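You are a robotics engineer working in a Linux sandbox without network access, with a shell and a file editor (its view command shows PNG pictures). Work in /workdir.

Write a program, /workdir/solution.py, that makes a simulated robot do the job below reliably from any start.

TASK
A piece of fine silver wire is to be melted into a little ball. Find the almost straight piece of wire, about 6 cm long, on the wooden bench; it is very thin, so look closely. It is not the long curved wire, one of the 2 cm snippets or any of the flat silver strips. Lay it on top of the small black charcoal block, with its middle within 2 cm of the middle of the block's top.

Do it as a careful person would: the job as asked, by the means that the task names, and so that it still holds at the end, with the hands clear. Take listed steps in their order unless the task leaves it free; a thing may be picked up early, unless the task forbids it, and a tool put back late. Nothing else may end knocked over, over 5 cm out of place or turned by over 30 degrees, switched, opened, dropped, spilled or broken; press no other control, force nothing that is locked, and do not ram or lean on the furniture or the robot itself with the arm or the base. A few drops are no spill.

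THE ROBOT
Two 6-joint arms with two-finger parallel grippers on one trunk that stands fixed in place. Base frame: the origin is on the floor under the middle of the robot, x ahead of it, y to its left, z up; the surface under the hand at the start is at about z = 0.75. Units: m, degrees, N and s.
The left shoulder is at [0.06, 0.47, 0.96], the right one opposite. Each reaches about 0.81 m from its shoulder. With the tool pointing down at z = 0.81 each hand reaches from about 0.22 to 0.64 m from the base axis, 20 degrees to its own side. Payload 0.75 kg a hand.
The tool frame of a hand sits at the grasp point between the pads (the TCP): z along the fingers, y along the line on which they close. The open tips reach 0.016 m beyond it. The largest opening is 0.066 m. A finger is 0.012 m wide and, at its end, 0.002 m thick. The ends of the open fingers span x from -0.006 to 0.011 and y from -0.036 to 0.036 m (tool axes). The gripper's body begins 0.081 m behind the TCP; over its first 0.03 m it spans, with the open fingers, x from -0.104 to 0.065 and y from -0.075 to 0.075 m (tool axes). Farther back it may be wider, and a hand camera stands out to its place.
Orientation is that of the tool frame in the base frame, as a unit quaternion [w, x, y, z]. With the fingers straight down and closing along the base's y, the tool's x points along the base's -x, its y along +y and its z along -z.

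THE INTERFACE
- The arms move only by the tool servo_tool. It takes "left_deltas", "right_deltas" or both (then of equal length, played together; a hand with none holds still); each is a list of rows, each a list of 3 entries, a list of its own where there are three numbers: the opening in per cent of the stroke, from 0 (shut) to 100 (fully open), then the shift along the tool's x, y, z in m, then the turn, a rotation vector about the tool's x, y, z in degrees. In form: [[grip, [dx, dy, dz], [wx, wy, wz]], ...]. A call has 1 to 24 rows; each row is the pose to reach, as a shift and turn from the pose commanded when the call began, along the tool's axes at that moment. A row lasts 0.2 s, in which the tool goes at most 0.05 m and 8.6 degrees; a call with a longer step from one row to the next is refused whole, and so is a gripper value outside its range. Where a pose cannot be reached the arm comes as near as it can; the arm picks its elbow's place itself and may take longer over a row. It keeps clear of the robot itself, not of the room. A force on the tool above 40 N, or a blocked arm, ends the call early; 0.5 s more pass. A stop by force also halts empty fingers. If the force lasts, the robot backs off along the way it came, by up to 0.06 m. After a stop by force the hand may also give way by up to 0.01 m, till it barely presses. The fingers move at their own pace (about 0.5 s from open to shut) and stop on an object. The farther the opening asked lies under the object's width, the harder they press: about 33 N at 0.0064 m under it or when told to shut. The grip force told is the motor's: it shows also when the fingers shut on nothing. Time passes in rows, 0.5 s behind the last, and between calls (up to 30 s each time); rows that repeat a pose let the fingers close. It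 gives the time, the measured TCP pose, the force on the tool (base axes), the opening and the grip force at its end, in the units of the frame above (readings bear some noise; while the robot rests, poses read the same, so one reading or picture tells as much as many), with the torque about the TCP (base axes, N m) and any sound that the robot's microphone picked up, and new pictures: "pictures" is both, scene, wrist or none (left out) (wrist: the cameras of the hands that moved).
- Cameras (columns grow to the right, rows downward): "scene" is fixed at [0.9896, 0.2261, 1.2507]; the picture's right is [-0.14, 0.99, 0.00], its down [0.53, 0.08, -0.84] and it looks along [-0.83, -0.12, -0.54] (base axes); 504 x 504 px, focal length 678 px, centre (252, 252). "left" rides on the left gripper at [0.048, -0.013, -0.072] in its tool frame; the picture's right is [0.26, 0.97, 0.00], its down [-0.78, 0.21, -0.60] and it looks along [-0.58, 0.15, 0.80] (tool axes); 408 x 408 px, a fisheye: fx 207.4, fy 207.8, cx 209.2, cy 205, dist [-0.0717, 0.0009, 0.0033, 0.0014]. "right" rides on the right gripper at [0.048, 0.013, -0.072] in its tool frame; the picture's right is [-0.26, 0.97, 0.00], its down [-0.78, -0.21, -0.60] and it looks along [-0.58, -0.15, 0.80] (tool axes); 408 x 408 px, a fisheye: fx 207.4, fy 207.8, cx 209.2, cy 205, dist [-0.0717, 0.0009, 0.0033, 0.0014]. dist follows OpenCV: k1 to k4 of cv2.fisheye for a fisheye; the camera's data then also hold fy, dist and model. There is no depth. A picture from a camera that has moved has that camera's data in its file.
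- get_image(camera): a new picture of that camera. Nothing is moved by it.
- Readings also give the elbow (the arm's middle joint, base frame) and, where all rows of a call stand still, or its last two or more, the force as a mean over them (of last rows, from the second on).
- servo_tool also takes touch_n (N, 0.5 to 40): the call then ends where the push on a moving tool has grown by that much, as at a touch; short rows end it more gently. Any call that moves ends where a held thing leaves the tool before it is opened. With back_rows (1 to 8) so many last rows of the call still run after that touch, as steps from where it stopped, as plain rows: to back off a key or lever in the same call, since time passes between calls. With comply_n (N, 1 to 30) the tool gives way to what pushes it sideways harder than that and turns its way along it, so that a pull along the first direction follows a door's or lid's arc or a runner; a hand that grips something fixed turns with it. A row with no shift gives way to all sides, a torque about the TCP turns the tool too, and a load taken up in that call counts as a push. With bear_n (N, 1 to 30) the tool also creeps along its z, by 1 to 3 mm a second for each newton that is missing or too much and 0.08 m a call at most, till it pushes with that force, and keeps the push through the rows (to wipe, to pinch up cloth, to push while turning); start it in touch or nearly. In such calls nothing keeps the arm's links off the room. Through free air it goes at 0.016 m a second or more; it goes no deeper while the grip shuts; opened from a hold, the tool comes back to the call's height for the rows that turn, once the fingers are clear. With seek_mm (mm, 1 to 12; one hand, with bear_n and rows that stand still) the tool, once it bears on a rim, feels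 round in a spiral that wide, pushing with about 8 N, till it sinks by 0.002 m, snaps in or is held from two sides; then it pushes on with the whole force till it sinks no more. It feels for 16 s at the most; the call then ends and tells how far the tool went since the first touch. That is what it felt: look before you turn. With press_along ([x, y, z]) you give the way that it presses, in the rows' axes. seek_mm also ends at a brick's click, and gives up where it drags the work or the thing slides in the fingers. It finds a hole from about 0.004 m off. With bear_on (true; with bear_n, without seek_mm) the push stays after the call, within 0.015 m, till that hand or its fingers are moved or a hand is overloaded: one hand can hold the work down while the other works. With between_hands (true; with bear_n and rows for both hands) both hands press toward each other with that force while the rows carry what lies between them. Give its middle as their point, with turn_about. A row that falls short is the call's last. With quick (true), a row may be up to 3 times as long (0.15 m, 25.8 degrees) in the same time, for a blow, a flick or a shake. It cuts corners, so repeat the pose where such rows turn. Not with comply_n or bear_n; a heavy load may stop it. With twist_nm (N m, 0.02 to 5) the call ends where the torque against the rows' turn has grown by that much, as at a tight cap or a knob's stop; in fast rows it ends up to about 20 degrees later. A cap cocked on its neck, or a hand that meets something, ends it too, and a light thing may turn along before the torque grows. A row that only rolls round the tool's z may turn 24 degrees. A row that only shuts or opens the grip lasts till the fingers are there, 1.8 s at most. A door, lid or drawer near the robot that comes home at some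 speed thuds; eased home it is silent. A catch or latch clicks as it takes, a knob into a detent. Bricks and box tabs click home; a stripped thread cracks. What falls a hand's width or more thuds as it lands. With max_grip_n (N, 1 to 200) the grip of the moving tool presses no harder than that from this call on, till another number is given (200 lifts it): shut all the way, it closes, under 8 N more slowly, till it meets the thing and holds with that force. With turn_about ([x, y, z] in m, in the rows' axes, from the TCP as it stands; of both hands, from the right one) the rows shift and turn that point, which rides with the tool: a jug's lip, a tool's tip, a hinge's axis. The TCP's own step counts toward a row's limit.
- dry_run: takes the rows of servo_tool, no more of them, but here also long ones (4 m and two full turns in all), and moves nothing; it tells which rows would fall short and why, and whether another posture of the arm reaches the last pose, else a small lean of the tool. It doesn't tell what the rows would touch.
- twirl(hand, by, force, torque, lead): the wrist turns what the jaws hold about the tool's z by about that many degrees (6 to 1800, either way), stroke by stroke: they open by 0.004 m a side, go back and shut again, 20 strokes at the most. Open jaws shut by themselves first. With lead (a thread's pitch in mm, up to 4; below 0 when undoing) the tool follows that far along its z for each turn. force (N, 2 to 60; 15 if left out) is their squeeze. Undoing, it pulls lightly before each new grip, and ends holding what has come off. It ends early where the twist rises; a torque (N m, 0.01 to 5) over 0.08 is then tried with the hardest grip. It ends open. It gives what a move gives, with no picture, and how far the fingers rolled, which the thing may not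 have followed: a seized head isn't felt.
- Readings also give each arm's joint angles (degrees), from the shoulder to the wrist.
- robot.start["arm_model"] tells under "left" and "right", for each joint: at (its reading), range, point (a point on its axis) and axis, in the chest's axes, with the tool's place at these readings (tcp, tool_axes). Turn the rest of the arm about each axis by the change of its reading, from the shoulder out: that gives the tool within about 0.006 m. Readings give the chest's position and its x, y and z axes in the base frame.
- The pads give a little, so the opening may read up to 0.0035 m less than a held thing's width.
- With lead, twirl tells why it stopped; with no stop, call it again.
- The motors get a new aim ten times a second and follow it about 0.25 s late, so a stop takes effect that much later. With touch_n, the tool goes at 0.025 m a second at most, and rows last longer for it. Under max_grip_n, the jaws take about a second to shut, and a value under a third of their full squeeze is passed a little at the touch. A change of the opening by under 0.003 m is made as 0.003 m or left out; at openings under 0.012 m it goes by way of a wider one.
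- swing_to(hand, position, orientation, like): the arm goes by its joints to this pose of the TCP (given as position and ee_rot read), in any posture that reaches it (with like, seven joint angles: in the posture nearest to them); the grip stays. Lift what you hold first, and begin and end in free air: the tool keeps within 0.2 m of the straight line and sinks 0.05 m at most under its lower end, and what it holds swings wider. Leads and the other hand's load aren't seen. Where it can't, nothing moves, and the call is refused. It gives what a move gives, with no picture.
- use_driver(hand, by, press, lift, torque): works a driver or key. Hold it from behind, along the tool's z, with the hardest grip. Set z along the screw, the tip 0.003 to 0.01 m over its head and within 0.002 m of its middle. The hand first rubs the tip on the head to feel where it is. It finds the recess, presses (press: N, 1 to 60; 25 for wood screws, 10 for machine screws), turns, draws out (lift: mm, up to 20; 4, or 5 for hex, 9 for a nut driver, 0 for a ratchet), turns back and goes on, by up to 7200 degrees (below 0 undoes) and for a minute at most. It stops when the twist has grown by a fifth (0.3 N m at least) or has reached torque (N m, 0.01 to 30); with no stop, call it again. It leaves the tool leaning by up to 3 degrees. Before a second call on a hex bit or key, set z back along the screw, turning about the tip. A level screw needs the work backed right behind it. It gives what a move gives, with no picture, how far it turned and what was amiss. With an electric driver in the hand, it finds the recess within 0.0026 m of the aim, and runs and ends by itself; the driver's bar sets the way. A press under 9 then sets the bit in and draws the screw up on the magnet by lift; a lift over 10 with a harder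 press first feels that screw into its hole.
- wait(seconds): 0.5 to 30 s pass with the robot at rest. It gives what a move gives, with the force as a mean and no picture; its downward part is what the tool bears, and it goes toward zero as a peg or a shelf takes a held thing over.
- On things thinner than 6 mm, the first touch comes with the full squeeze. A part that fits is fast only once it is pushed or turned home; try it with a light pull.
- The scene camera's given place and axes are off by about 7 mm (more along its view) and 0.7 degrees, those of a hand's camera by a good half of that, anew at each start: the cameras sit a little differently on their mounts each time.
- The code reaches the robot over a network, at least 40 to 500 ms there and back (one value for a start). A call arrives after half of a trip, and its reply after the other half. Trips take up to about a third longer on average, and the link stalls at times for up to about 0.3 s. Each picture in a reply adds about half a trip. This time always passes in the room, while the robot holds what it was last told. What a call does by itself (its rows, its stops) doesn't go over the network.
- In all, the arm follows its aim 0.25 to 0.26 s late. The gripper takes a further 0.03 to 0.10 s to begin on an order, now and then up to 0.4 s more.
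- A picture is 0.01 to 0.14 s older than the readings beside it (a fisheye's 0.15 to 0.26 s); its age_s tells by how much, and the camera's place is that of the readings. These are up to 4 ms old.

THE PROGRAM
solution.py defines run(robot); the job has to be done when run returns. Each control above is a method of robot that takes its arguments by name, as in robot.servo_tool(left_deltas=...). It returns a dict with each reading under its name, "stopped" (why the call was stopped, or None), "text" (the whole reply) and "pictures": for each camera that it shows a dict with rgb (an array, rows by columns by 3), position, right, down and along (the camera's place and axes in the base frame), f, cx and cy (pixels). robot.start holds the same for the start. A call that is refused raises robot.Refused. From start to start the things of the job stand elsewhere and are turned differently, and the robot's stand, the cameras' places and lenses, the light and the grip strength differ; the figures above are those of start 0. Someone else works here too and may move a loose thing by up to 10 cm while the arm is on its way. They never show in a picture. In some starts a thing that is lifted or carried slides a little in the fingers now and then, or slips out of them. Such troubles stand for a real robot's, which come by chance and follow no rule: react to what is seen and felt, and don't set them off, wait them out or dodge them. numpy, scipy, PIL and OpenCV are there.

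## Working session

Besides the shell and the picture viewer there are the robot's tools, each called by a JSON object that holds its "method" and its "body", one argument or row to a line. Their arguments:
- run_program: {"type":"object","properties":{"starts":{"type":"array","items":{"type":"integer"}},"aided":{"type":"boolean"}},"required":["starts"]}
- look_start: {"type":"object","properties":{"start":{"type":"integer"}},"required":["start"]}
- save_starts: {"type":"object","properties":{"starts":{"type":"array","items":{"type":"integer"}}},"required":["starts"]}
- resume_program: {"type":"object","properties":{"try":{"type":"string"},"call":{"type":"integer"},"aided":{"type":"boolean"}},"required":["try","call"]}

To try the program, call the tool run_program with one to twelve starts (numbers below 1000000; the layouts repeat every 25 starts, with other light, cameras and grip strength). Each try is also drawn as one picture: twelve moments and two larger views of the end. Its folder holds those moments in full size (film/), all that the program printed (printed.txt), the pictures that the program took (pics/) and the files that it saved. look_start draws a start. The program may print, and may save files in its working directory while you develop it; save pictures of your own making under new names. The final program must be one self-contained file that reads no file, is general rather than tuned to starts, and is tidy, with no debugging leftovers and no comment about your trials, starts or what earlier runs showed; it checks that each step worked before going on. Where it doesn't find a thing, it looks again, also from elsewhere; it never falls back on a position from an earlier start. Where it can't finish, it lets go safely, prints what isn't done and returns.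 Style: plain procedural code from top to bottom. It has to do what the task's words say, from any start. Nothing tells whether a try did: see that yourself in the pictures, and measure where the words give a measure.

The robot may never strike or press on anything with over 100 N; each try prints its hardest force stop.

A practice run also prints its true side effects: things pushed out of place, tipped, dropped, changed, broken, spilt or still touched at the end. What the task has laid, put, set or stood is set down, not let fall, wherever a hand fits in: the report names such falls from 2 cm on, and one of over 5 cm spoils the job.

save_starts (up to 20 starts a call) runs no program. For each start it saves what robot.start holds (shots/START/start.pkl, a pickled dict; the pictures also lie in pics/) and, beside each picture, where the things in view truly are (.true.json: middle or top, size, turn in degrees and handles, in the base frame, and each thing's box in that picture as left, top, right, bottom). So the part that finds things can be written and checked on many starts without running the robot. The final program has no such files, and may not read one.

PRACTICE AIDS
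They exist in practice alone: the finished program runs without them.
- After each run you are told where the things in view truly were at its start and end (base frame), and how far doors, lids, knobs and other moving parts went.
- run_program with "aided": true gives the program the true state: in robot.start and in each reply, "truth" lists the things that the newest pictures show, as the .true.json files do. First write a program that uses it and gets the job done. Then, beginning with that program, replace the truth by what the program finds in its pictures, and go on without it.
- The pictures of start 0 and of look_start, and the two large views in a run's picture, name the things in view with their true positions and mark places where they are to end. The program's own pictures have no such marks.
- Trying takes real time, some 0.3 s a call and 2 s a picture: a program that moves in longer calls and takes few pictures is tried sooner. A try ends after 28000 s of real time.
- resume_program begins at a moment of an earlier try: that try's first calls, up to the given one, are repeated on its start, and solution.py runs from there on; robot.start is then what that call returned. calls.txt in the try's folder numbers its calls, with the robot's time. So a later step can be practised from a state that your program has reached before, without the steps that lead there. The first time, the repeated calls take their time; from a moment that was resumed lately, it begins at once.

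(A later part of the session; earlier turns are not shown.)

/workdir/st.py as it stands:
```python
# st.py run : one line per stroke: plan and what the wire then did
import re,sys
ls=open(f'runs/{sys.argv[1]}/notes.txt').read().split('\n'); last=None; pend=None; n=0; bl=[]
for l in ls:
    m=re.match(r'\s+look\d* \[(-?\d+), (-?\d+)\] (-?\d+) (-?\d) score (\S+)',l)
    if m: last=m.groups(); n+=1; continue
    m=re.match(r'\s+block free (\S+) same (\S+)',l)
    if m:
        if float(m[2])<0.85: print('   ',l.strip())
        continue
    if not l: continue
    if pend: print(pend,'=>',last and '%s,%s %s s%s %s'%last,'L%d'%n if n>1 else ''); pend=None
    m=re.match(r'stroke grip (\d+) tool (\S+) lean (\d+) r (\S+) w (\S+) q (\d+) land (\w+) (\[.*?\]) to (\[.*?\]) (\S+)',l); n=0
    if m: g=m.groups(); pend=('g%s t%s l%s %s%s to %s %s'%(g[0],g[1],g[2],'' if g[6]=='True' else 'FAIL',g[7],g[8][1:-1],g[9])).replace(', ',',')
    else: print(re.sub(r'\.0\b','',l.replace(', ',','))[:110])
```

```bash
cd /workdir; python3 st.py 060_start59 | cut -c1-90;  python3 st.py 060_start58 | cut -c1-70
```

```text
tips [ 5.7 -1.1 10.9] 0.7
survey 8 block [595,87,750] 0 0.64 torch [578,-11,750] edge 251
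guesses 0.73[516,42] 0.41[371,-53] 0.38[635,-25] 0.37[418,-88]
g0 t24 l40 [3,0,0] to 500,77 -66 => 509,66 -67 s1 0.62 
g0 t23 l25 [4,2,0] to 488,107 -67 => 500,89 -67 s-1 0.71 
g0 t23 l16 [2,1,2] to 485,118 -67 => 486,114 -69 s-1 0.63 
g52 t21 l0 [-1,-2,0] to 487,112 -93 => 489,115 -85 s-1 0.78 
g52 t4 l0 [1,0,0] to 490,114 -112 => 491,117 -103 s-1 0.81 
g52 t-13 l1 [0,0,0] to 485,109 -131 => 486,114 -121 s-1 0.84 
g52 t-31 l1 [-1,-2,0] to 457,79 -135 => 455,80 -136 s-1 0.81 
g52 t-46 l0 [1,0,0] to 424,48 -135 => 425,50 -135 s-1 0.73 
g52 t-44 l0 [0,-2,0] to 392,19 -136 => 394,22 -134 s-1 0.81 
g52 t-43 l3 [-1,0,0] to 388,15 -157 => 387,14 -153 s-1 0.85 
g52 t-63 l0 [0,1,0] to 384,15 -178 => 381,12 -171 s-1 0.87 
g52 t-81 l0 [2,0,0] to 337,12 -180 => 338,14 -178 s-1 0.83 
g52 t-88 l0 [0,-2,0] to 292,15 -180 => 292,15 -180 s-1 0.85 
g52 t-89 l0 [0,-1,0] to 280,15 -180 => 284,19 -179 s-1 0.86 
g0 t-90 l0 [0,0,0] to 261,19 -179 => 262,21 -178 s-1 0.66 
pinch 0 19.4 ([260,17,757],-147,172)
gripped [1,0,-9] overhang 17
  in hand 0.74 change [-3,-2,0] 6 at [316,26,792] ([319,20,799],-146,172)
lay strain 3
  in hand 0.79 change [5,1,-1] 2 at [583,72,792] ([587,67,801],50,146)
  block seen 0.91 [0,0,0]
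tool 29 31 block [595,87,750] [595,82,760]
down [-1,0,0] ([598,81,791],48,145)
loose 0.004 ([597,79,770],47,180)
laid 0.67 [-1,1,0] ([597,79,770],47,180) [595,82,760]
  block seen 0.78 [0,0,0]
tips [ 8.3  4.8 11.7] 15.7
tips [-0.4  4.9 12.9] 0.5
survey 8 block [612,93,750] 10 0.56 torch [590,-71,750] edge 253
guesses 0.95[520,154] 0.44[306,-71] 0.43[263,-66] 0.40[500,14]
g52 t25 l1 [1,2,2] to 520,153 -90 => 515,157 -78 s1 0.55 L2
g52 t12 l0 [1,0,3] to 517,147 -98 => 513,146 -92 s1 0.57 
g52 t-2 l1 [3,1,3] to 512,134 -116 => 511,139 -108 s1 0.65 
    block free 0.02 same 0.83
g52 t-18 l2 [1,-2,2] to 493,96 -120 => 497,101 -122 s1 0.60 
g52 t-32 l3 [-1,1,3] to 475,60 -120 => 482,63 -125 s1 0.68 
g52 t-35 l5 [-2,3,3] to 454,27 -135 => 462,33 -135 s1 0.63 L2
g52 t-45 l5 [-1,4,3] to 433,3 -135 => 458,30 -137 s1 0.66 L4
g52 t-47 l5 [-1,-1,3] to 427,0 -135 => 444,9 -137 s1 0.68 
g52 t-46 l5 [-1,0,3] to 414,-16 -148 => 420,-10 -145 s1 0.72 
g52 t-56 l5 [0,0,3] to 389,-27 -168 => 393,-27 -150 s1 0.77 
g52 t-60 l5 [-1,2,3] to 390,-27 -171 => 391,-28 -150 s1 0.69 
g52 t-59 l5 [-1,0,3] to 390,-27 -164 => 388,-27 -156 s1 0.64 
g52 t-66 l5 [-1,0,3] to 382,-27 -172 => 381,-31 -166 s1 0.79 
g52 t-76 l5 [-1,1,3] to 361,-30 -172 => 375,-35 -162 s1 0.64 
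g52 t-72 l5 [-1,1,3] to 352,-36 -165 => 358,-36 -161 s1 0.72 
g52 t-71 l4 [0,1,3] to 340,-36 -165 => 337,-35 -163 s1 0.76 
g52 t-72 l0 [0,1,3] to 313,-36 -165 => 317,-41 -157 s-1 0.78 
g52 t-66 l1 [-1,3,3] to 304,-42 -165 => 298,-41 -159 s-1 0.82 
g52 t-69 l1 [0,2,3] to 284,-42 -177 => 288,-31 -160 s-1 0.57 
g52 t-70 l0 [-1,2,3] to 286,-30 -178 => 298,-22 -171 s-1 0.81 
g52 t-81 l0 [0,-1,3] to 283,-21 -180 => 288,-15 -178 s-1 0.66 
g0 t-89 l0 [1,0,3] to 264,-15 -178 => 266,-14 -178 s-1 0.67 
pinch 0 23.5 ([263,-3,752],-147,174)
gripped [0,0,-10] overhang 17
  in hand 0.71 change [2,-5,0] 6 at [326,-5,792] ([323,0,793],-148,174
lay strain 1.5
  in hand 0.68 change [1,2,-1] -2 at [606,92,793] ([603,90,796],78,144
  block seen 0.58 [1,0,0]
  block seen 0.50 [0,0,0]
tool 59 31 block [612,93,750] [606,94,760]
down [0,-1,-1] ([326,-3,765],-148,174)
loose 0.004 ([326,-3,750],-148,180)
survey 8 block [613,94,750] 10 0.57 torch [591,-70,750] edge 253
guesses 0.92[331,-8] 0.41[306,-68] 0.37[479,217] 0.35[492,171]
g0 t-79 l1 [0,0,3] to 344,-5 11 => 340,-2 9 s1 0.86 
g52 t-81 l0 [2,0,3] to 342,-7 14 => 347,-1 17 s1 0.88 
g52 t-73 l1 [1,-1,3] to 338,-9 15 => 343,-2 18 s1 0.87 
g52 t-72 l1 [0,-1,3] to 338,-9 15 => 343,-1 19 s1 0.86 
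g52 t-71 l1 [1,-2,3] to 329,-12 23 => 337,-4 25 s1 0.81 
g52 t-65 l0 [1,0,3] to 307,-24 23 => 309,-19 25 s1 0.83 
g52 t-65 l1 [-1,0,3] to 287,-31 18 => 287,-26 23 s1 0.80 
g52 t-66 l1 [-1,0,3] to 284,-29 14 => 296,-15 13 s1 0.80 
g52 t-77 l0 [0,-1,3] to 296,-20 8 => 303,-11 25 s1 0.56 
g52 t-64 l1 [0,-2,3] to 301,-18 23 => 304,-5 20 s-1 0.76 
g52 t-70 l0 [0,-1,3] to 304,-11 23 => 307,-14 16 s-1 0.74 
g52 t-74 l0 [-2,-1,2] to 296,-20 8 => 295,-19 11 s-1 0.65 
g52 t-80 l0 [1,-1,3] to 283,-18 0 => 290,-19 8 s-1 0.60 
g0 t-82 l0 [1,-1,3] to 263,-23 8 => 267,-24 8 s-1 0.71 
pinch 0.0002 0 ([262,-23,750],163,0)
pinch 0 23.1 ([264,-26,753],157,15)
gripped [1,-1,-10] overhang 16
  in hand 0.77 change [6,5,-1] -8 at [332,-16,793] ([323,-14,795],156,
lay strain 1.7
  in hand 0.61 change [0,1,-1] -2 at [613,105,791] ([605,101,794],-159
  block seen 0.89 [0,0,0]
tool -132 31 block [613,94,750] [606,94,760]
down [-1,0,-1] ([604,89,786],-160,12)
loose 0.004 ([604,88,770],-95,180)
laid 0.45 [-3,-5,0] ([604,88,770],-95,180) [606,94,760]
  block seen 0.95 [0,0,0]
```

```bash
cd /workdir; ls; wc -l src/*.py; cat src/head.py src/cam.py src/arm.py src/plan.py
```

```text
agg.py
build.sh
cases.py
ed.py
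evalres.npy
evalset.py
exp1.py
exp10.py
exp11.py
exp12.py
exp13.py
exp14.py
exp15.py
exp16.py
exp17.py
exp18.py
exp19.py
exp2.py
exp20.py
exp21.py
exp22.py
exp23.py
exp24.py
exp25.py
exp26.py
exp27.py
exp28.py
exp3.py
exp4.py
exp5.py
exp6.py
exp7.py
exp8.py
exp9.py
exp_common.py
exp_h.py
exp_j.py
exp_k.py
lab.py
mkset.py
nt.sh
o.png
p1.py
pics
replay.py
runs
set1.pkl
shots
show.sh
showset.py
solution.py
src
src_bak050
src_bak059
st.py
start0
t.png
t1.py
t10.py
t11.py
t12.py
t13.py
t14.py
t15.py
t16.py
t17.py
t18.py
t19.py
t2.py
t20.py
t21.py
t22.py
t3.py
t4.py
t5.py
t6.py
t7.py
t8.py
t9.py
t_arm.py
t_life.py
t_probe.py
t_scan.py
t_scan2.py
t_scan3.py
t_scan4.py
t_scan5.py
t_tips.py
tmp
tools.py
vis.py
  215 src/arm.py
  160 src/cam.py
   61 src/dev.py
   36 src/exp_cage.py
   27 src/exp_fast.py
   33 src/exp_grip.py
   40 src/exp_level.py
   20 src/exp_res.py
   43 src/exp_shuf.py
   20 src/exp_span.py
   25 src/exp_tilt.py
  231 src/find.py
   59 src/head.py
  488 src/job.py
  145 src/plan.py
   29 src/tail.py
 1632 total
"""Lays the short silver wire on the charcoal block.

The wire is too thin to be pinched off the bench. The left hand therefore slides it under its fingertips, round
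the other things, until one end stands out over the bench's near edge, takes it by that end and lays it on the block.
"""
import re

import cv2
import numpy as np
from scipy import ndimage, sparse
from scipy.optimize import least_squares
from scipy.sparse.csgraph import dijkstra
from scipy.spatial.transform import Rotation

BENCH_Z = 0.75
WIRE_LENGTH, WIRE_BOW = 0.058, 0.0024
BLOCK = np.array([0.07, 0.034, 0.02])
UP = np.array([0.0, 0.0, 1.0])


class Stuck(Exception):
    """The job cannot go on."""


# ---------------------------------------------------------------- geometry

def turn(vector):
    return Rotation.from_rotvec(vector).as_matrix()


def rotation(matrix):
    return Rotation.from_matrix(matrix).as_rotvec()


def unit(heading):
    return np.array([np.cos(np.radians(heading)), np.sin(np.radians(heading)), 0.0])


def bearing(vector):
    return np.degrees(np.arctan2(vector[1], vector[0]))


def wrap(angle, period=360):
    return (angle + period / 2) % period - period / 2


def level(point, z=BENCH_Z):
    return np.array([point[0], point[1], z])


def blur(image, sigma):
    return cv2.GaussianBlur(image, (0, 0), sigma)


def disc(radius):
    return cv2.getStructuringElement(cv2.MORPH_ELLIPSE, (2 * radius + 1, 2 * radius + 1))


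MAP = np.dstack(np.meshgrid(np.arange(200, 750) / 1000, np.arange(-250, 420) / 1000, [BENCH_Z], indexing='ij'))


# ---------------------------------------------------------------- cameras

def make_view(picture):
    """A picture with its camera, its log colours (brightness, red-blue, green) and the pixels that show wood."""
    axes = Rotation.from_matrix(np.array([picture['right'], picture['down'], picture['along']], float).T).as_matrix()
    view = dict(rgb=np.asarray(picture['rgb']), at=np.array(picture['position'], float), axes=axes,
                f=np.array([picture['f'], picture.get('fy', picture['f'])]),
                c=np.array([picture['cx'], picture['cy']]) - 0.5,
                dist=np.array(picture['dist']) if picture.get('model') == 'fisheye' else None)
    view['told'] = view['at']
    logs = np.log(blur(view['rgb'].astype(np.float32), 0.8) + 4)
    view['colour'] = np.dstack([logs.mean(2), logs[..., 0] - logs[..., 2], logs[..., 1] - logs[..., ::2].mean(2)])
    places = MAP[70:380:4, 170:490:4]
    off_centre = np.linalg.norm(project(view, places) - view['c'], axis=2)
    middle = sample(view, view['colour'], places)[off_centre < max(view['c'][1] - 5, np.percentile(off_centre, 1))]
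    view['colour'] -= np.median(middle[middle[:, 0] > np.percentile(middle[:, 0], 90) - 0.7], 0)
    view['light'] = np.log(view['rgb'].astype(np.float32).mean(2) + 6)
    view['plain'] = (np.abs(view['colour']) < [0.9, 0.3, 0.1]).all(2).astype(np.float32)
    view['clear'] = np.pad(np.ones(np.array(logs.shape[:2]) - 4, np.float32), 2)
    view['wood'] = (np.abs(view['colour']) < [0.5, 0.3, 0.08]).all(2).astype(np.float32)
    return view


def project(view, points):
    local = (points - view['at']) @ view['axes']
    radius = np.hypot(local[..., 0], local[..., 1]) + 1e-9
    angle = np.arctan2(radius, local[..., 2])
    if view['dist'] is None:
        spread = np.tan(np.minimum(angle, 1.4))
    else:
        spread = angle * np.polyval(np.r_[view['dist'][::-1], 1], np.minimum(angle, 1.6) ** 2)
    return local[..., :2] * (spread / radius)[..., None] * view['f'] + view['c']


def sample(view, image, points, mode=cv2.INTER_LINEAR):
    pixels = project(view, points).astype(np.float32)
    return cv2.remap(image, pixels[..., 0], pixels[..., 1], mode)


def pixel_size(view, points):
    """How much of the bench one pixel covers there."""
    offset = points - view['at']
    return (offset ** 2).sum(-1) / np.abs(offset[..., 2]) / view['f'][0]


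def wood_grain(view):
    """The wood's grain as seen from above, and where the view shows it."""
    seen = sample(view, cv2.erode(view['wood'], disc(2)), MAP) > 0.99
    seen = (seen & (pixel_size(view, MAP) < 0.0035)).astype(np.float32)
    light = sample(view, view['colour'][..., 0], MAP)

    def smooth(image, sigma):
        return blur(image * seen, sigma) / (blur(seen, sigma) + 1e-4)

    grain = smooth(light, 1) - smooth(light, 5)
    return np.clip(grain / np.sqrt(smooth(grain ** 2, 8) + 1e-5), -2, 2) * seen, seen


def match_grain(view, reference, reach):
    """Patches of the view's grain: where they seem to be, where the reference has them, and how sharply."""
    grain, seen = wood_grain(view)
    half = 24 if reach > 8 else 16
    wide, matches = half + reach, []
    for i in range(wide, grain.shape[0] - wide, 16):
        for j in range(wide, grain.shape[1] - wide, 16):
            box = np.s_[i - half:i + half + 1, j - half:j + half + 1]
            if seen[box].mean() < 0.6 or reference[1][box].mean() < 0.5:
                continue
            fit = cv2.matchTemplate(reference[0][i - wide:i + wide + 1, j - wide:j + wide + 1], grain[box], cv2.TM_CCORR)
            fit /= np.sqrt((grain[box] ** 2).sum() * grain[box].size * 0.8)
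            a, b = np.unravel_index(fit.argmax(), fit.shape)
            if fit[a, b] < 0.3 or min(a, b) == 0 or max(a, b) == 2 * reach:
                continue
            before, after = np.array([fit[a - 1, b], fit[a, b - 1]]), np.array([fit[a + 1, b], fit[a, b + 1]])
            peak = 2 * fit[a, b] - before - after + 1e-6
            shift = np.array([a, b]) - reach + (after - before) / 2 / peak
            matches.append(np.r_[MAP[i, j], MAP[i, j, :2] + shift / 1000, np.sqrt(peak) * fit[a, b]])
    return np.array(matches)


def register(view, reference, reaches):
    """Corrects the camera's pose till its picture of the grain fits the reference; None if it does not fit."""
    view, at, axes, change = dict(view), view['at'], view['axes'], np.zeros(6)
    for reach in reaches:
        matches = match_grain(view, reference, reach)
        if len(matches) < 8:
            return None
        local = (matches[:, :3] - view['at']) @ view['axes']
        weight = matches[:, 5:] / np.median(matches[:, 5:])

        def misses(x):
            rays, eye = local @ (turn(x[3:]) @ axes).T, at + x[:3]
            return eye[:2] + rays[:, :2] * ((BENCH_Z - eye[2]) / rays[:, 2:]) - matches[:, 3:5]

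        for scale in (reach * 0.0004, reach * 0.0002, max(reach * 0.0001, 0.0005)):
            change = least_squares(lambda x: np.r_[(misses(x) * weight).ravel() / scale, x[:3] / 0.015, x[3:] / 0.08],
                                   change, loss='cauchy', x_scale=[0.01] * 3 + [0.05] * 3).x
        view['at'], view['axes'] = at + change[:3], turn(change[3:]) @ axes
    agree = np.linalg.norm(misses(change), axis=1) < 0.0015
    view['agree'] = (int(agree.sum()), len(agree))  # dev
    return view if agree.sum() >= 8 and agree.mean() > 0.5 else None


def true_up(scene, views):
    """Corrects the scene camera's tilt, which distorts the map, by fitting it together with the hand's views."""
    grain = wood_grain(scene)
    matches = [match_grain(view, grain, 4) for view in views]

    def moved(view, change):
        return dict(view, at=view['at'] + change[:3], axes=turn(change[3:]) @ view['axes'])

    def seems(points, view, change):
        rays, eye = (points - view['at']) @ turn(change[3:]).T, view['at'] + change[:3]
        return eye[:2] + rays[:, :2] * ((BENCH_Z - eye[2]) / rays[:, 2:])

    def misses(x):
        first, *changes = x.reshape(-1, 6)
        parts = [first[:3] / 0.006, first[3:] / 0.01]
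        for view, match, change in zip(views, matches, changes):
            miss = seems(match[:, :3], view, change) - seems(np.c_[match[:, 3:5], match[:, 2]], scene, first)
            scale = 0.0005 * (1 + change[2] / (view['at'][2] - BENCH_Z))
            parts += [(miss * match[:, 5:]).ravel() / np.median(match[:, 5]) / scale, (view['at'] + change[:3] - view['told']) / 0.02]
        return np.concatenate(parts)

    fit = least_squares(misses, np.zeros(6 * len(views) + 6), loss='soft_l1', x_scale=0.01).x.reshape(-1, 6)
    return [moved(view, change) for view, change in zip([scene] + views, fit)]


def find_fingertips(view):
    """The middle between the open fingers' ends, from their corners in a view that is given in tool axes."""
    light = view['rgb'].astype(np.float32).mean(2)
    places, corners = np.array([[0, -0.033, 0], [0, 0.033, 0]]), []
    for place, edges in zip(places, ((171, 93), (116, 30.5))):
        guess = project(view, place + [0.009, 0, 0.015])
        spots = np.dstack(np.meshgrid(*[np.arange(-22, 22.1, 0.5) + middle for middle in guess]))

        def shade(offset):
            return cv2.remap(light, (spots + offset[:2]).astype(np.float32), None, cv2.INTER_LINEAR)

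        score = 1
        for edge, outward in zip(edges, (90, -90)):
            along, across = unit(edge), unit(edge + outward)
            score *= np.maximum(sum(shade(along * t + across) - shade(along * t - across) for t in range(2, 14)), 0)
        corners.append(spots[np.unravel_index(score.argmax(), score.shape)])
    fit = least_squares(lambda x: (project(view, places + x) - corners).ravel(), [0.009, 0, 0.015], x_scale=0.001)
    return fit.x - [0.005, 0, 0], np.abs(fit.fun).max()


def clear_of_fingers(view, tip, axes, gap):
    """The pixels of a hand camera's picture that show neither its fingers nor its black rim."""
    clear = np.zeros(view['rgb'].shape[:2], np.float32)
    cv2.circle(clear, tuple(view['c'].round().astype(int).tolist()), 209, 1, -1)
    for side, edges in ((-1, (163 + gap * 190, 135, 91 + gap * 200)), (1, (98 - gap * 150, 60, 28 - gap * 60))):
        corner = project(view, tip + axes @ [0.005, side * gap / 2, 0]) + [-2 * side, -5]
        wedge = [corner] + [corner + 900 * unit(edge)[:2] for edge in edges]
        cv2.fillPoly(clear, [np.round(wedge).astype(np.int32)], 0)
    clear[:2] = clear[-2:] = clear[:, :2] = clear[:, -2:] = 0
    return clear


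# ---------------------------------------------------------------- the left arm

JOINTS = [0, 1, 3, 4, 5, 6]
DEAD_BAND = np.array([0.3, 2.4, 0.7, 0.5, 0.7, 0.5])
SAG = np.array([0, -0.9, 0, 0, -0.2, 0])
SHOULDER = np.eye(6)[1]
PRESS = 6
arm = {}


def read_pose(reply, hand='left'):
    w, x, y, z = reply[hand + '_ee_rot']
    return np.array(reply[hand + '_position'], float), Rotation.from_quat([x, y, z, w]).as_matrix()


def tool_axes(heading, lean=0.0, roll=0.0):
    """Fingers down, closing across the heading; a lean points them toward the heading, a roll to its left."""
    return Rotation.from_euler('ZYX', [heading, -lean, roll], degrees=True).as_matrix() @ np.diag([-1.0, 1.0, -1.0])


def forward(angles):
    """Tool position, tool axes and Jacobian (per degree) at these joint angles."""
    model = arm['model']
    axes, origin, links = np.eye(3), np.zeros(3), []
    for joint, angle in zip(JOINTS, angles):
        axis = np.array(model['axis'][joint]) / np.linalg.norm(model['axis'][joint])
        point = np.array(model['point'][joint])
        links.append((axes @ axis, axes @ point + origin))
        bend = turn(axis * np.radians(angle - model['at'][joint]))
        origin = origin + axes @ (point - bend @ point)
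        axes = axes @ bend
    tcp = axes @ np.array(model['tcp']) + origin
    jacobian = np.radians([np.r_[np.cross(axis, tcp - point), axis] for axis, point in links]).T
    return tcp + arm['chest'], axes @ Rotation.from_matrix(np.array(model['tool_axes']).T).as_matrix(), jacobian


def inverse(position, axes, angles):
    angles = np.array(angles, float)
    for _ in range(25):
        at, turned, jacobian = forward(angles)
        step = np.linalg.solve(jacobian, np.r_[position - at, rotation(axes @ turned.T)])
        angles += step * min(1, 20 / (np.abs(step).max() + 1e-9))
        if np.abs(step).max() < 1e-4:
            break
    return angles


def joints():
    return inverse(*read_pose(arm['reply']), np.array(arm['reply']['left_joint angles'])[JOINTS])


def command_joints():
    return inverse(*arm['command'], joints())


def tip_pose():
    """Where the middle of the fingertips truly is, and the tool's true axes."""
    position, axes = read_pose(arm['reply'])
    return position + axes @ arm['tip'] + arm['shift'], arm['twist'] @ axes


def shoulder_place():
    return arm['chest'] + arm['model']['point'][1]


def wrist_place(tip, axes):
    """Where the wrist has to be for this pose of the fingertips, from the shoulder."""
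    return tip - arm['shift'] - arm['twist'].T @ axes @ (arm['tip'] + [0, 0, 0.2]) - shoulder_place()


def joints_for(tip, axes):
    wrist, axes = wrist_place(tip, axes), arm['twist'].T @ axes
    wrist *= min(1, 0.602 / np.linalg.norm(wrist))
    guess = [-bearing(wrist), 30, 95, 0, 55, wrap(bearing(-axes[:, 0]) - bearing(wrist))]
    return inverse(shoulder_place() + wrist + 0.2 * axes[:, 2], axes, guess)


def play(robot, poses, **options):
    """Sends (grip, position, axes) rows, and keeps track of the pose that is commanded."""
    (position, axes), (grip, at, turned) = arm['command'], poses[0]
    spin = rotation(turned @ axes.T)
    shares = np.linspace(0, 1, int(max(np.linalg.norm(at - position) / 0.045, np.linalg.norm(spin) / 0.14)) + 2)[1:-1]
    poses = [(grip, position + share * (at - position), turn(share * spin) @ axes) for share in shares] + poses
    for first in range(0, len(poses), 24):
        position, axes = arm['command']
        part = poses[first:first + 24]
        rows = [[grip, list(axes.T @ (at - position)), list(np.degrees(rotation(axes.T @ turned)))]
                for grip, at, turned in part]
        arm['reply'] = robot.servo_tool(left_deltas=rows, **options)
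        arm['command'], arm['grip'] = part[-1][1:], part[-1][0]
        if arm['reply']['stopped']:
            arm['command'] = read_pose(arm['reply'])
            arm['holding'] &= 'left the tool' not in arm['reply']['stopped']
            return False
        short = re.search(r'out of reach.*?row (\d+)', arm['reply']['text'])
        if short and 'bear_n' in options:
            arm['command'] = part[int(short[1]) - 1][1:]
            return False
    return True


def move_joints(robot, angles, grip, step=0.03, hold=1, ahead=0, **options):
    """Moves the command to these joint angles; a first row takes it ahead by the joints' play."""
    limits = np.array(arm['model']['range'])[JOINTS].T + [[0.7], [-0.7]]
    start, angles = np.clip([command_joints() + ahead, angles], *limits)
    (position, axes, _), (at, turned, _) = forward(start), forward(angles)
    count = int(np.ceil(max(np.linalg.norm(at - position) / step, np.linalg.norm(rotation(turned @ axes.T)) / 0.11, 1)))
    shares = np.minimum(np.arange(int(np.abs(ahead).max() < 0.5), count + hold + 1) / count, 1)
    return play(robot, [(grip,) + forward(start + (angles - start) * share)[:2] for share in shares], **options)


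def steer(robot, goal, grip, **options):
    """One move to these joint angles, with each joint's sag and friction allowed for."""
    before = joints()
    way = np.sign(goal - before)
    moving = np.abs(goal - before) > [0.06, 0.12, 0.12, 0.18, 0.18, 0.36]
    command = command_joints()
    angles = np.where(moving, goal + arm['sag'] + way * DEAD_BAND / 2, command)
    ahead = moving * np.clip(angles - command - (goal - before), -DEAD_BAND, DEAD_BAND)
    free = move_joints(robot, angles, grip, ahead=ahead, **options)
    if free:
        arm['sag'] = np.clip(arm['sag'] + moving * np.clip(0.75 * (goal - joints()), -1.5, 1.5), -5, 5)
    return free


def go(robot, tip, axes, grip, **options):
    return steer(robot, joints_for(tip, axes), grip, **options)


def settle(robot, goal, grip, within=0.0012, **options):
    """Repeats the move till the fingertips are there, but not against something that holds them up."""
    (position, axes, _), sag, heights = forward(goal), arm['sag'].copy(), []
    for _ in range(6):
        free = steer(robot, goal, grip, **options)
        at, turned = read_pose(arm['reply'])
        miss = np.abs((at - position) * [1, 1, 0.6]).max()
        heights.append(at[2] - position[2])
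        if not free or (len(heights) > 2 and min(heights[-3:]) > 0.002 and np.ptp(heights[-3:]) < 0.001):
            arm['sag'] = sag
            return False
        if miss < within and np.abs(rotation(turned @ axes.T)).max() < 8 * within:
            break
    return miss < 3 * within


def pressing(force):
    return dict(bear_n=force, press_along=list(arm['command'][1].T @ [0, 0, -1.0]))


def touch_down(robot, tip, axes, grip):
    """Lands the fingertips there: the last millimetres by the shoulder alone, which keeps them from drifting."""
    goal = joints_for(tip, axes)
    if not settle(robot, goal - 0.7 * SHOULDER, grip, step=0.008):
        return False
    angles = command_joints()
    angles[1] = goal[1] + arm['sag'][1] + DEAD_BAND[1] / 2 + 0.8
    if not move_joints(robot, angles, grip, step=0.005):
        return False
    return play(robot, [(grip,) + arm['command']] * 4, **pressing(PRESS)) and tip_pose()[0][2] < BENCH_Z + 0.005


def drag_lead(way):
    """How far the command must run ahead of fingertips that slide this way: shift and turn."""
    outward = unit(bearing(tip_pose()[0] - shoulder_place()))
    sideways = np.cross([0, 0, 1], outward)
    inward = (1 - np.clip(way @ outward / 0.3, -1, 1)) / 2
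    return np.r_[-0.008 * inward * outward + 0.009 * (way @ sideways) * sideways,
                 np.radians(1.3 * inward * sideways + 0.55 * (way @ sideways) * outward)]


def slide_command(robot, change, count, **options):
    position, axes = arm['command']
    tip = position + axes @ arm['tip']
    poses = []
    for share in np.r_[np.arange(1, count + 1) / count, 1]:
        turned = turn(change[3:] * share) @ axes
        poses.append((arm['grip'], tip + change[:3] * share - turned @ arm['tip'], turned))
    return play(robot, poses, **options)


def drag(robot, path):
    """Slides the pressing fingertips through the (tip, axes) poses of the path."""
    lead, last = np.zeros(6), tip_pose()
    for tip, axes in path:
        at, turned = tip_pose()
        ahead = np.r_[(tip - last[0]) * [1, 1, 0], rotation(axes @ last[1].T)]
        behind = np.r_[(last[0] - at) * [1, 1, 0], rotation(last[1] @ turned.T)]
        way = ahead[:3] + behind[:3]
        wanted = drag_lead(way / max(np.linalg.norm(way), 0.003))
        change = ahead + 0.6 * behind + wanted - lead
        change[3:] = arm['twist'].T @ change[3:]
        count = int(np.ceil(max(np.linalg.norm(change[:3]) / 0.003, np.linalg.norm(change[3:]) / 0.04, 1)))
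        if not slide_command(robot, change, count, **pressing(PRESS)):
            return False
        lead, last = wanted, (tip, axes)
    return True


def slack():
    """How the command differs from the measured pose: shift of the fingertips over the bench, and turn."""
    (position, axes), (at, turned) = arm['command'], read_pose(arm['reply'])
    return np.r_[(position + axes @ arm['tip'] - at - turned @ arm['tip']) * [1, 1, 0], rotation(axes @ turned.T)]


def lift_off(robot, rest):
    """Takes the pull off the fingertips, then raises them by the shoulder alone, so that nothing is dragged."""
    slide_command(robot, rest - slack(), 2, **pressing(3))
    arm['command'] = np.r_[arm['command'][0][:2], read_pose(arm['reply'])[0][2]], arm['command'][1]
    free = move_joints(robot, command_joints() - 4 * SHOULDER, arm['grip'], step=0.008)
    angles, arm['sag'][1] = command_joints(), SAG[1]
    lag = joints()[1] + SAG[1] - DEAD_BAND[1] / 2 - angles[1]
    arm['command'] = arm['command'][0] + [0, 0, lag * forward(angles)[2][2, 1]], arm['command'][1]
    return free


# ---------------------------------------------------------------- where the hand and the wire may go

SPAN = 0.017
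BODY = np.array([[x, side * y, -height] for side in (1, -1) for height in (0.096, 0.14) for x, y in
                 ((-0.11, 0.055), (-0.11, 0), (-0.07, 0.06), (-0.06, 0), (-0.035, 0.075), (0, 0.075), (0, 0),
                  (0.035, 0.075), (0.068, 0.035), (0.068, 0))] + [[0.06, -0.013, -0.08]])
FINGERS = np.array([[x * height, y * (0.017 + height * 0.55), -height] for x in (-0.4, 0.4) for y in (-1, 0, 1)
                    for height in (0, 0.03, 0.06)])
PLACES = MAP[20:460:3, 100:580:3]
HEADINGS = np.arange(-90, 90, 7.5)
bench = {}


def clearance(tip, axes):
    """How far the hand stays from the torch, wherever its nozzle points, and above the other tall things."""
    points = tip + np.r_[BODY, FINGERS] @ axes.T
    room = 0.05
    if 'tall' in bench:
        away = read_map(bench['tall'], points[None])[0] - np.repeat([0.02, 0], [len(BODY), len(FINGERS)])
        room = min(room, np.maximum(away, points[:, 2] - BENCH_Z - 0.075).min())
        near = np.abs(in_block(bench['block'], points)) < BLOCK[:2] / 2 + 0.006
        room = np.where(near.all(1), points[:, 2] - BENCH_Z - BLOCK[2] + 0.002, room).min()
    if bench.get('torch') is not None:
        out, height = np.linalg.norm((points - bench['torch'])[:, :2], axis=1), points[:, 2] - BENCH_Z
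        for beyond in (np.c_[out - 0.028, height - 0.155], np.c_[out - 0.068, np.abs(height - 0.125) - 0.012]):
            room = min(room, (np.linalg.norm(np.maximum(beyond, 0), axis=1) + np.minimum(beyond.max(1), 0)).min())
    return room


def strain(tip, axes):
    """How awkward a pose is: stretched out, close to something, or with the wrist rolled near its stop."""
    wrist = wrist_place(tip, axes)
    reach, roll = np.linalg.norm(wrist), abs(wrap(bearing(-axes[:, 0]) - bearing(wrist)))
    farthest = min(0.597, 0.59 + wrist[2] / 4)  # with the wrist low, the shoulder meets its stop sooner
    return (np.interp(reach, [0.565, 0.578, 0.7], [0, 0.5, 13]) + 300 * max(reach - farthest, 0)
            + 100 * max(0.02 - clearance(tip, axes), 0) + max(roll - 140, 0) / 10 + max(roll - 168, 0))


def depth(points):
    """How far in from the bench's near edge."""
    return (points - bench['edge']['at']) @ unit(bench['edge']['heading'])


def stretch(points):
    """How far the wrist is from the shoulder when the hand stands upright there."""
    return np.linalg.norm(points - shoulder_place() - arm['shift'] + 0.215 * arm['twist'][2], axis=-1)


def must_lean(points, heading):
    """Where the hand cannot stand nearly upright on a wire with this heading, for want of reach or for the torch."""
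    far = stretch(points) - np.abs((points - shoulder_place()) @ unit(heading + 90)) * 0.028 > 0.587
    return far if bench['torch'] is None else far | (np.linalg.norm(points - bench['torch'], axis=-1) < 0.15)


def in_block(block, points):
    """How far from the block's middle, along it and across it."""
    return (points - block['at']) @ np.array([unit(block['heading']), unit(block['heading'] + 90)]).T


def beside_block(block, margin):
    return (np.abs(in_block(block, MAP)) < BLOCK[:2] / 2 + margin).all(2)


def beside_wire(wire, margin):
    cells = np.ones(MAP.shape[:2], np.uint8)
    line = (arc(wire, np.linspace(-WIRE_LENGTH / 2, WIRE_LENGTH / 2, 9)) - MAP[0, 0])[:, 1::-1] * 1000
    cv2.polylines(cells, [line.round().astype(np.int32)], False, 0)
    return ndimage.distance_transform_edt(cells) < margin * 1000


def without_wire(things, wire):
    """The map of things, less the wire and the specks that its glints leave beside it."""
    things = things * ~beside_wire(wire, 0.003)
    groups, count = ndimage.label(things > 0, np.ones((3, 3)))
    weight = np.where(beside_wire(wire, 0.015), 1, 40)
    return things * (ndimage.sum_labels(weight, groups, np.arange(count + 1)) >= 40)[groups]


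def attachment(wire):
    """How much a line seems part of something else: it goes on at both ends, or runs into a handle."""
    things = (bench['things'] > 0.7).astype(np.uint8)
    beyond = arc(wire, np.outer([1, -1], np.arange(0.033, 0.046, 0.001)))
    thin, wide = (read_map(image, beyond).mean(1) for image in (cv2.dilate(things, disc(1)), cv2.morphologyEx(things, cv2.MORPH_OPEN, disc(3))))
    return 0.6 * max(thin.min() - 0.5, 0) + 0.2 * wide.max()


def nearness(cells):
    gap = ndimage.distance_transform_edt(~cells) if cells.any() else np.full(cells.shape, 99.0)
    return 8 * cells + np.exp(-gap / 2) + 0.02 * np.exp(-gap / 8)


def plan_routes():
    """For each place and heading of the wire, the next one on the safest way to the edge, where it lies square.

    The wire follows the fingertips best lengthwise, so turns and sideways moves cost more.
    """
    things, thick = bench['things'], cv2.dilate(bench['thick'].astype(np.uint8), disc(7)) > 0
    for_wire = np.maximum(nearness(things > 0.7), 0.05 * nearness(things > 0.2))
    for_fingers = np.maximum(2 * for_wire, nearness(thick))
    offsets = np.dstack(np.mgrid[-32:33, -32:33]) / 1000
    inside, leaning, cost = depth(PLACES), np.array([must_lean(PLACES, heading) for heading in HEADINGS]), []
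    for heading in HEADINGS:
        along, across = np.abs(offsets @ unit(heading)[:2]), np.abs(offsets @ unit(heading + 90)[:2])
        wire, fingers = (along < WIRE_LENGTH / 2) & (across < 0.0015), (np.abs(along - SPAN - 0.001) < 0.0015) & (across < 0.006)
        risk = cv2.filter2D(for_wire, -1, wire / 3) + cv2.filter2D(for_fingers, -1, fingers / 3)
        cost.append(1 + 3 * np.maximum(read_map(risk, PLACES), 0))
    cost = np.array(cost) + np.interp(stretch(PLACES), [0.56, 0.6, 0.68, 0.72], [0, 3, 8, 200]) + 3 * leaning
    cost += np.interp(inside, [0.015, 0.027], [300, 0])
    nodes = np.arange(cost.size).reshape(cost.shape)
    links = [(nodes, np.roll(nodes, 1, 0), 12 * (cost + np.roll(cost, 1, 0)) + 1e5 * (leaning | np.roll(leaning, 1, 0)))]
    rows, columns = inside.shape
    for i, j in ((1, 0), (0, 1), (1, 1), (1, -1), (2, 1), (2, -1), (1, 2), (1, -2)):
        here = np.s_[..., :rows - i, max(-j, 0):columns - max(j, 0)]
        there = np.s_[..., i:, max(j, 0):columns - max(-j, 0)]
        sideways = np.interp(np.abs(wrap(bearing((i, j)) - HEADINGS, 180)), [0, 14, 90], [0, 0.2, 6])[:, None, None]
        toll = (cost[here] + cost[there]) * (1 + sideways) + 100 * sideways * (leaning[here] | leaning[there])
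        links.append((nodes[here], nodes[there], 3 * np.hypot(i, j) * toll))
    starts, ends, lengths = [np.concatenate([link[k].ravel() for link in links]) for k in range(3)]
    square = np.abs(HEADINGS - bench['edge']['heading'])[:, None, None] < 4
    goals = square & (np.abs(inside - 0.03) < 0.0016) & (np.abs(stretch(PLACES) - 0.46) < 0.1) & (cost < 4)
    if not goals.any():
        raise Stuck("there is no free place at the bench's edge")
    graph = sparse.csr_matrix((lengths, (starts, ends)), shape=(cost.size, cost.size))
    bench['next'] = dijkstra(graph, directed=False, indices=nodes[goals], return_predecessors=True, min_only=True)[1]
    bench.update(cost=cost, leaning=leaning)


def node_at(step):
    """The node of the plan that is nearest to this x, y and heading."""
    cell = np.round(np.r_[(step[2] + 90) / 7.5, (step[:2] - PLACES[0, 0, :2]) / 0.003]).astype(int)
    return np.ravel_multi_index(cell, bench['cost'].shape, mode=('wrap', 'clip', 'clip'))


def route_from(start):
    """The planned way of the wire as rows of x, y, heading, cost and whether the hand must lean."""
    route, node, heading = [], node_at(start), start[2]
    while node >= 0:
        k, i, j = np.unravel_index(node, bench['cost'].shape)
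        heading += wrap(HEADINGS[k] - heading, 180)
        route.append([*PLACES[i, j, :2], heading, bench['cost'][k, i, j], bench['leaning'][k, i, j]])
        node = bench['next'][node]
    route = np.array(route + route[-1:] * 2)
    return np.c_[ndimage.uniform_filter1d(route[:, :4], 5, axis=0, mode='nearest'), route[:, 4]]
```

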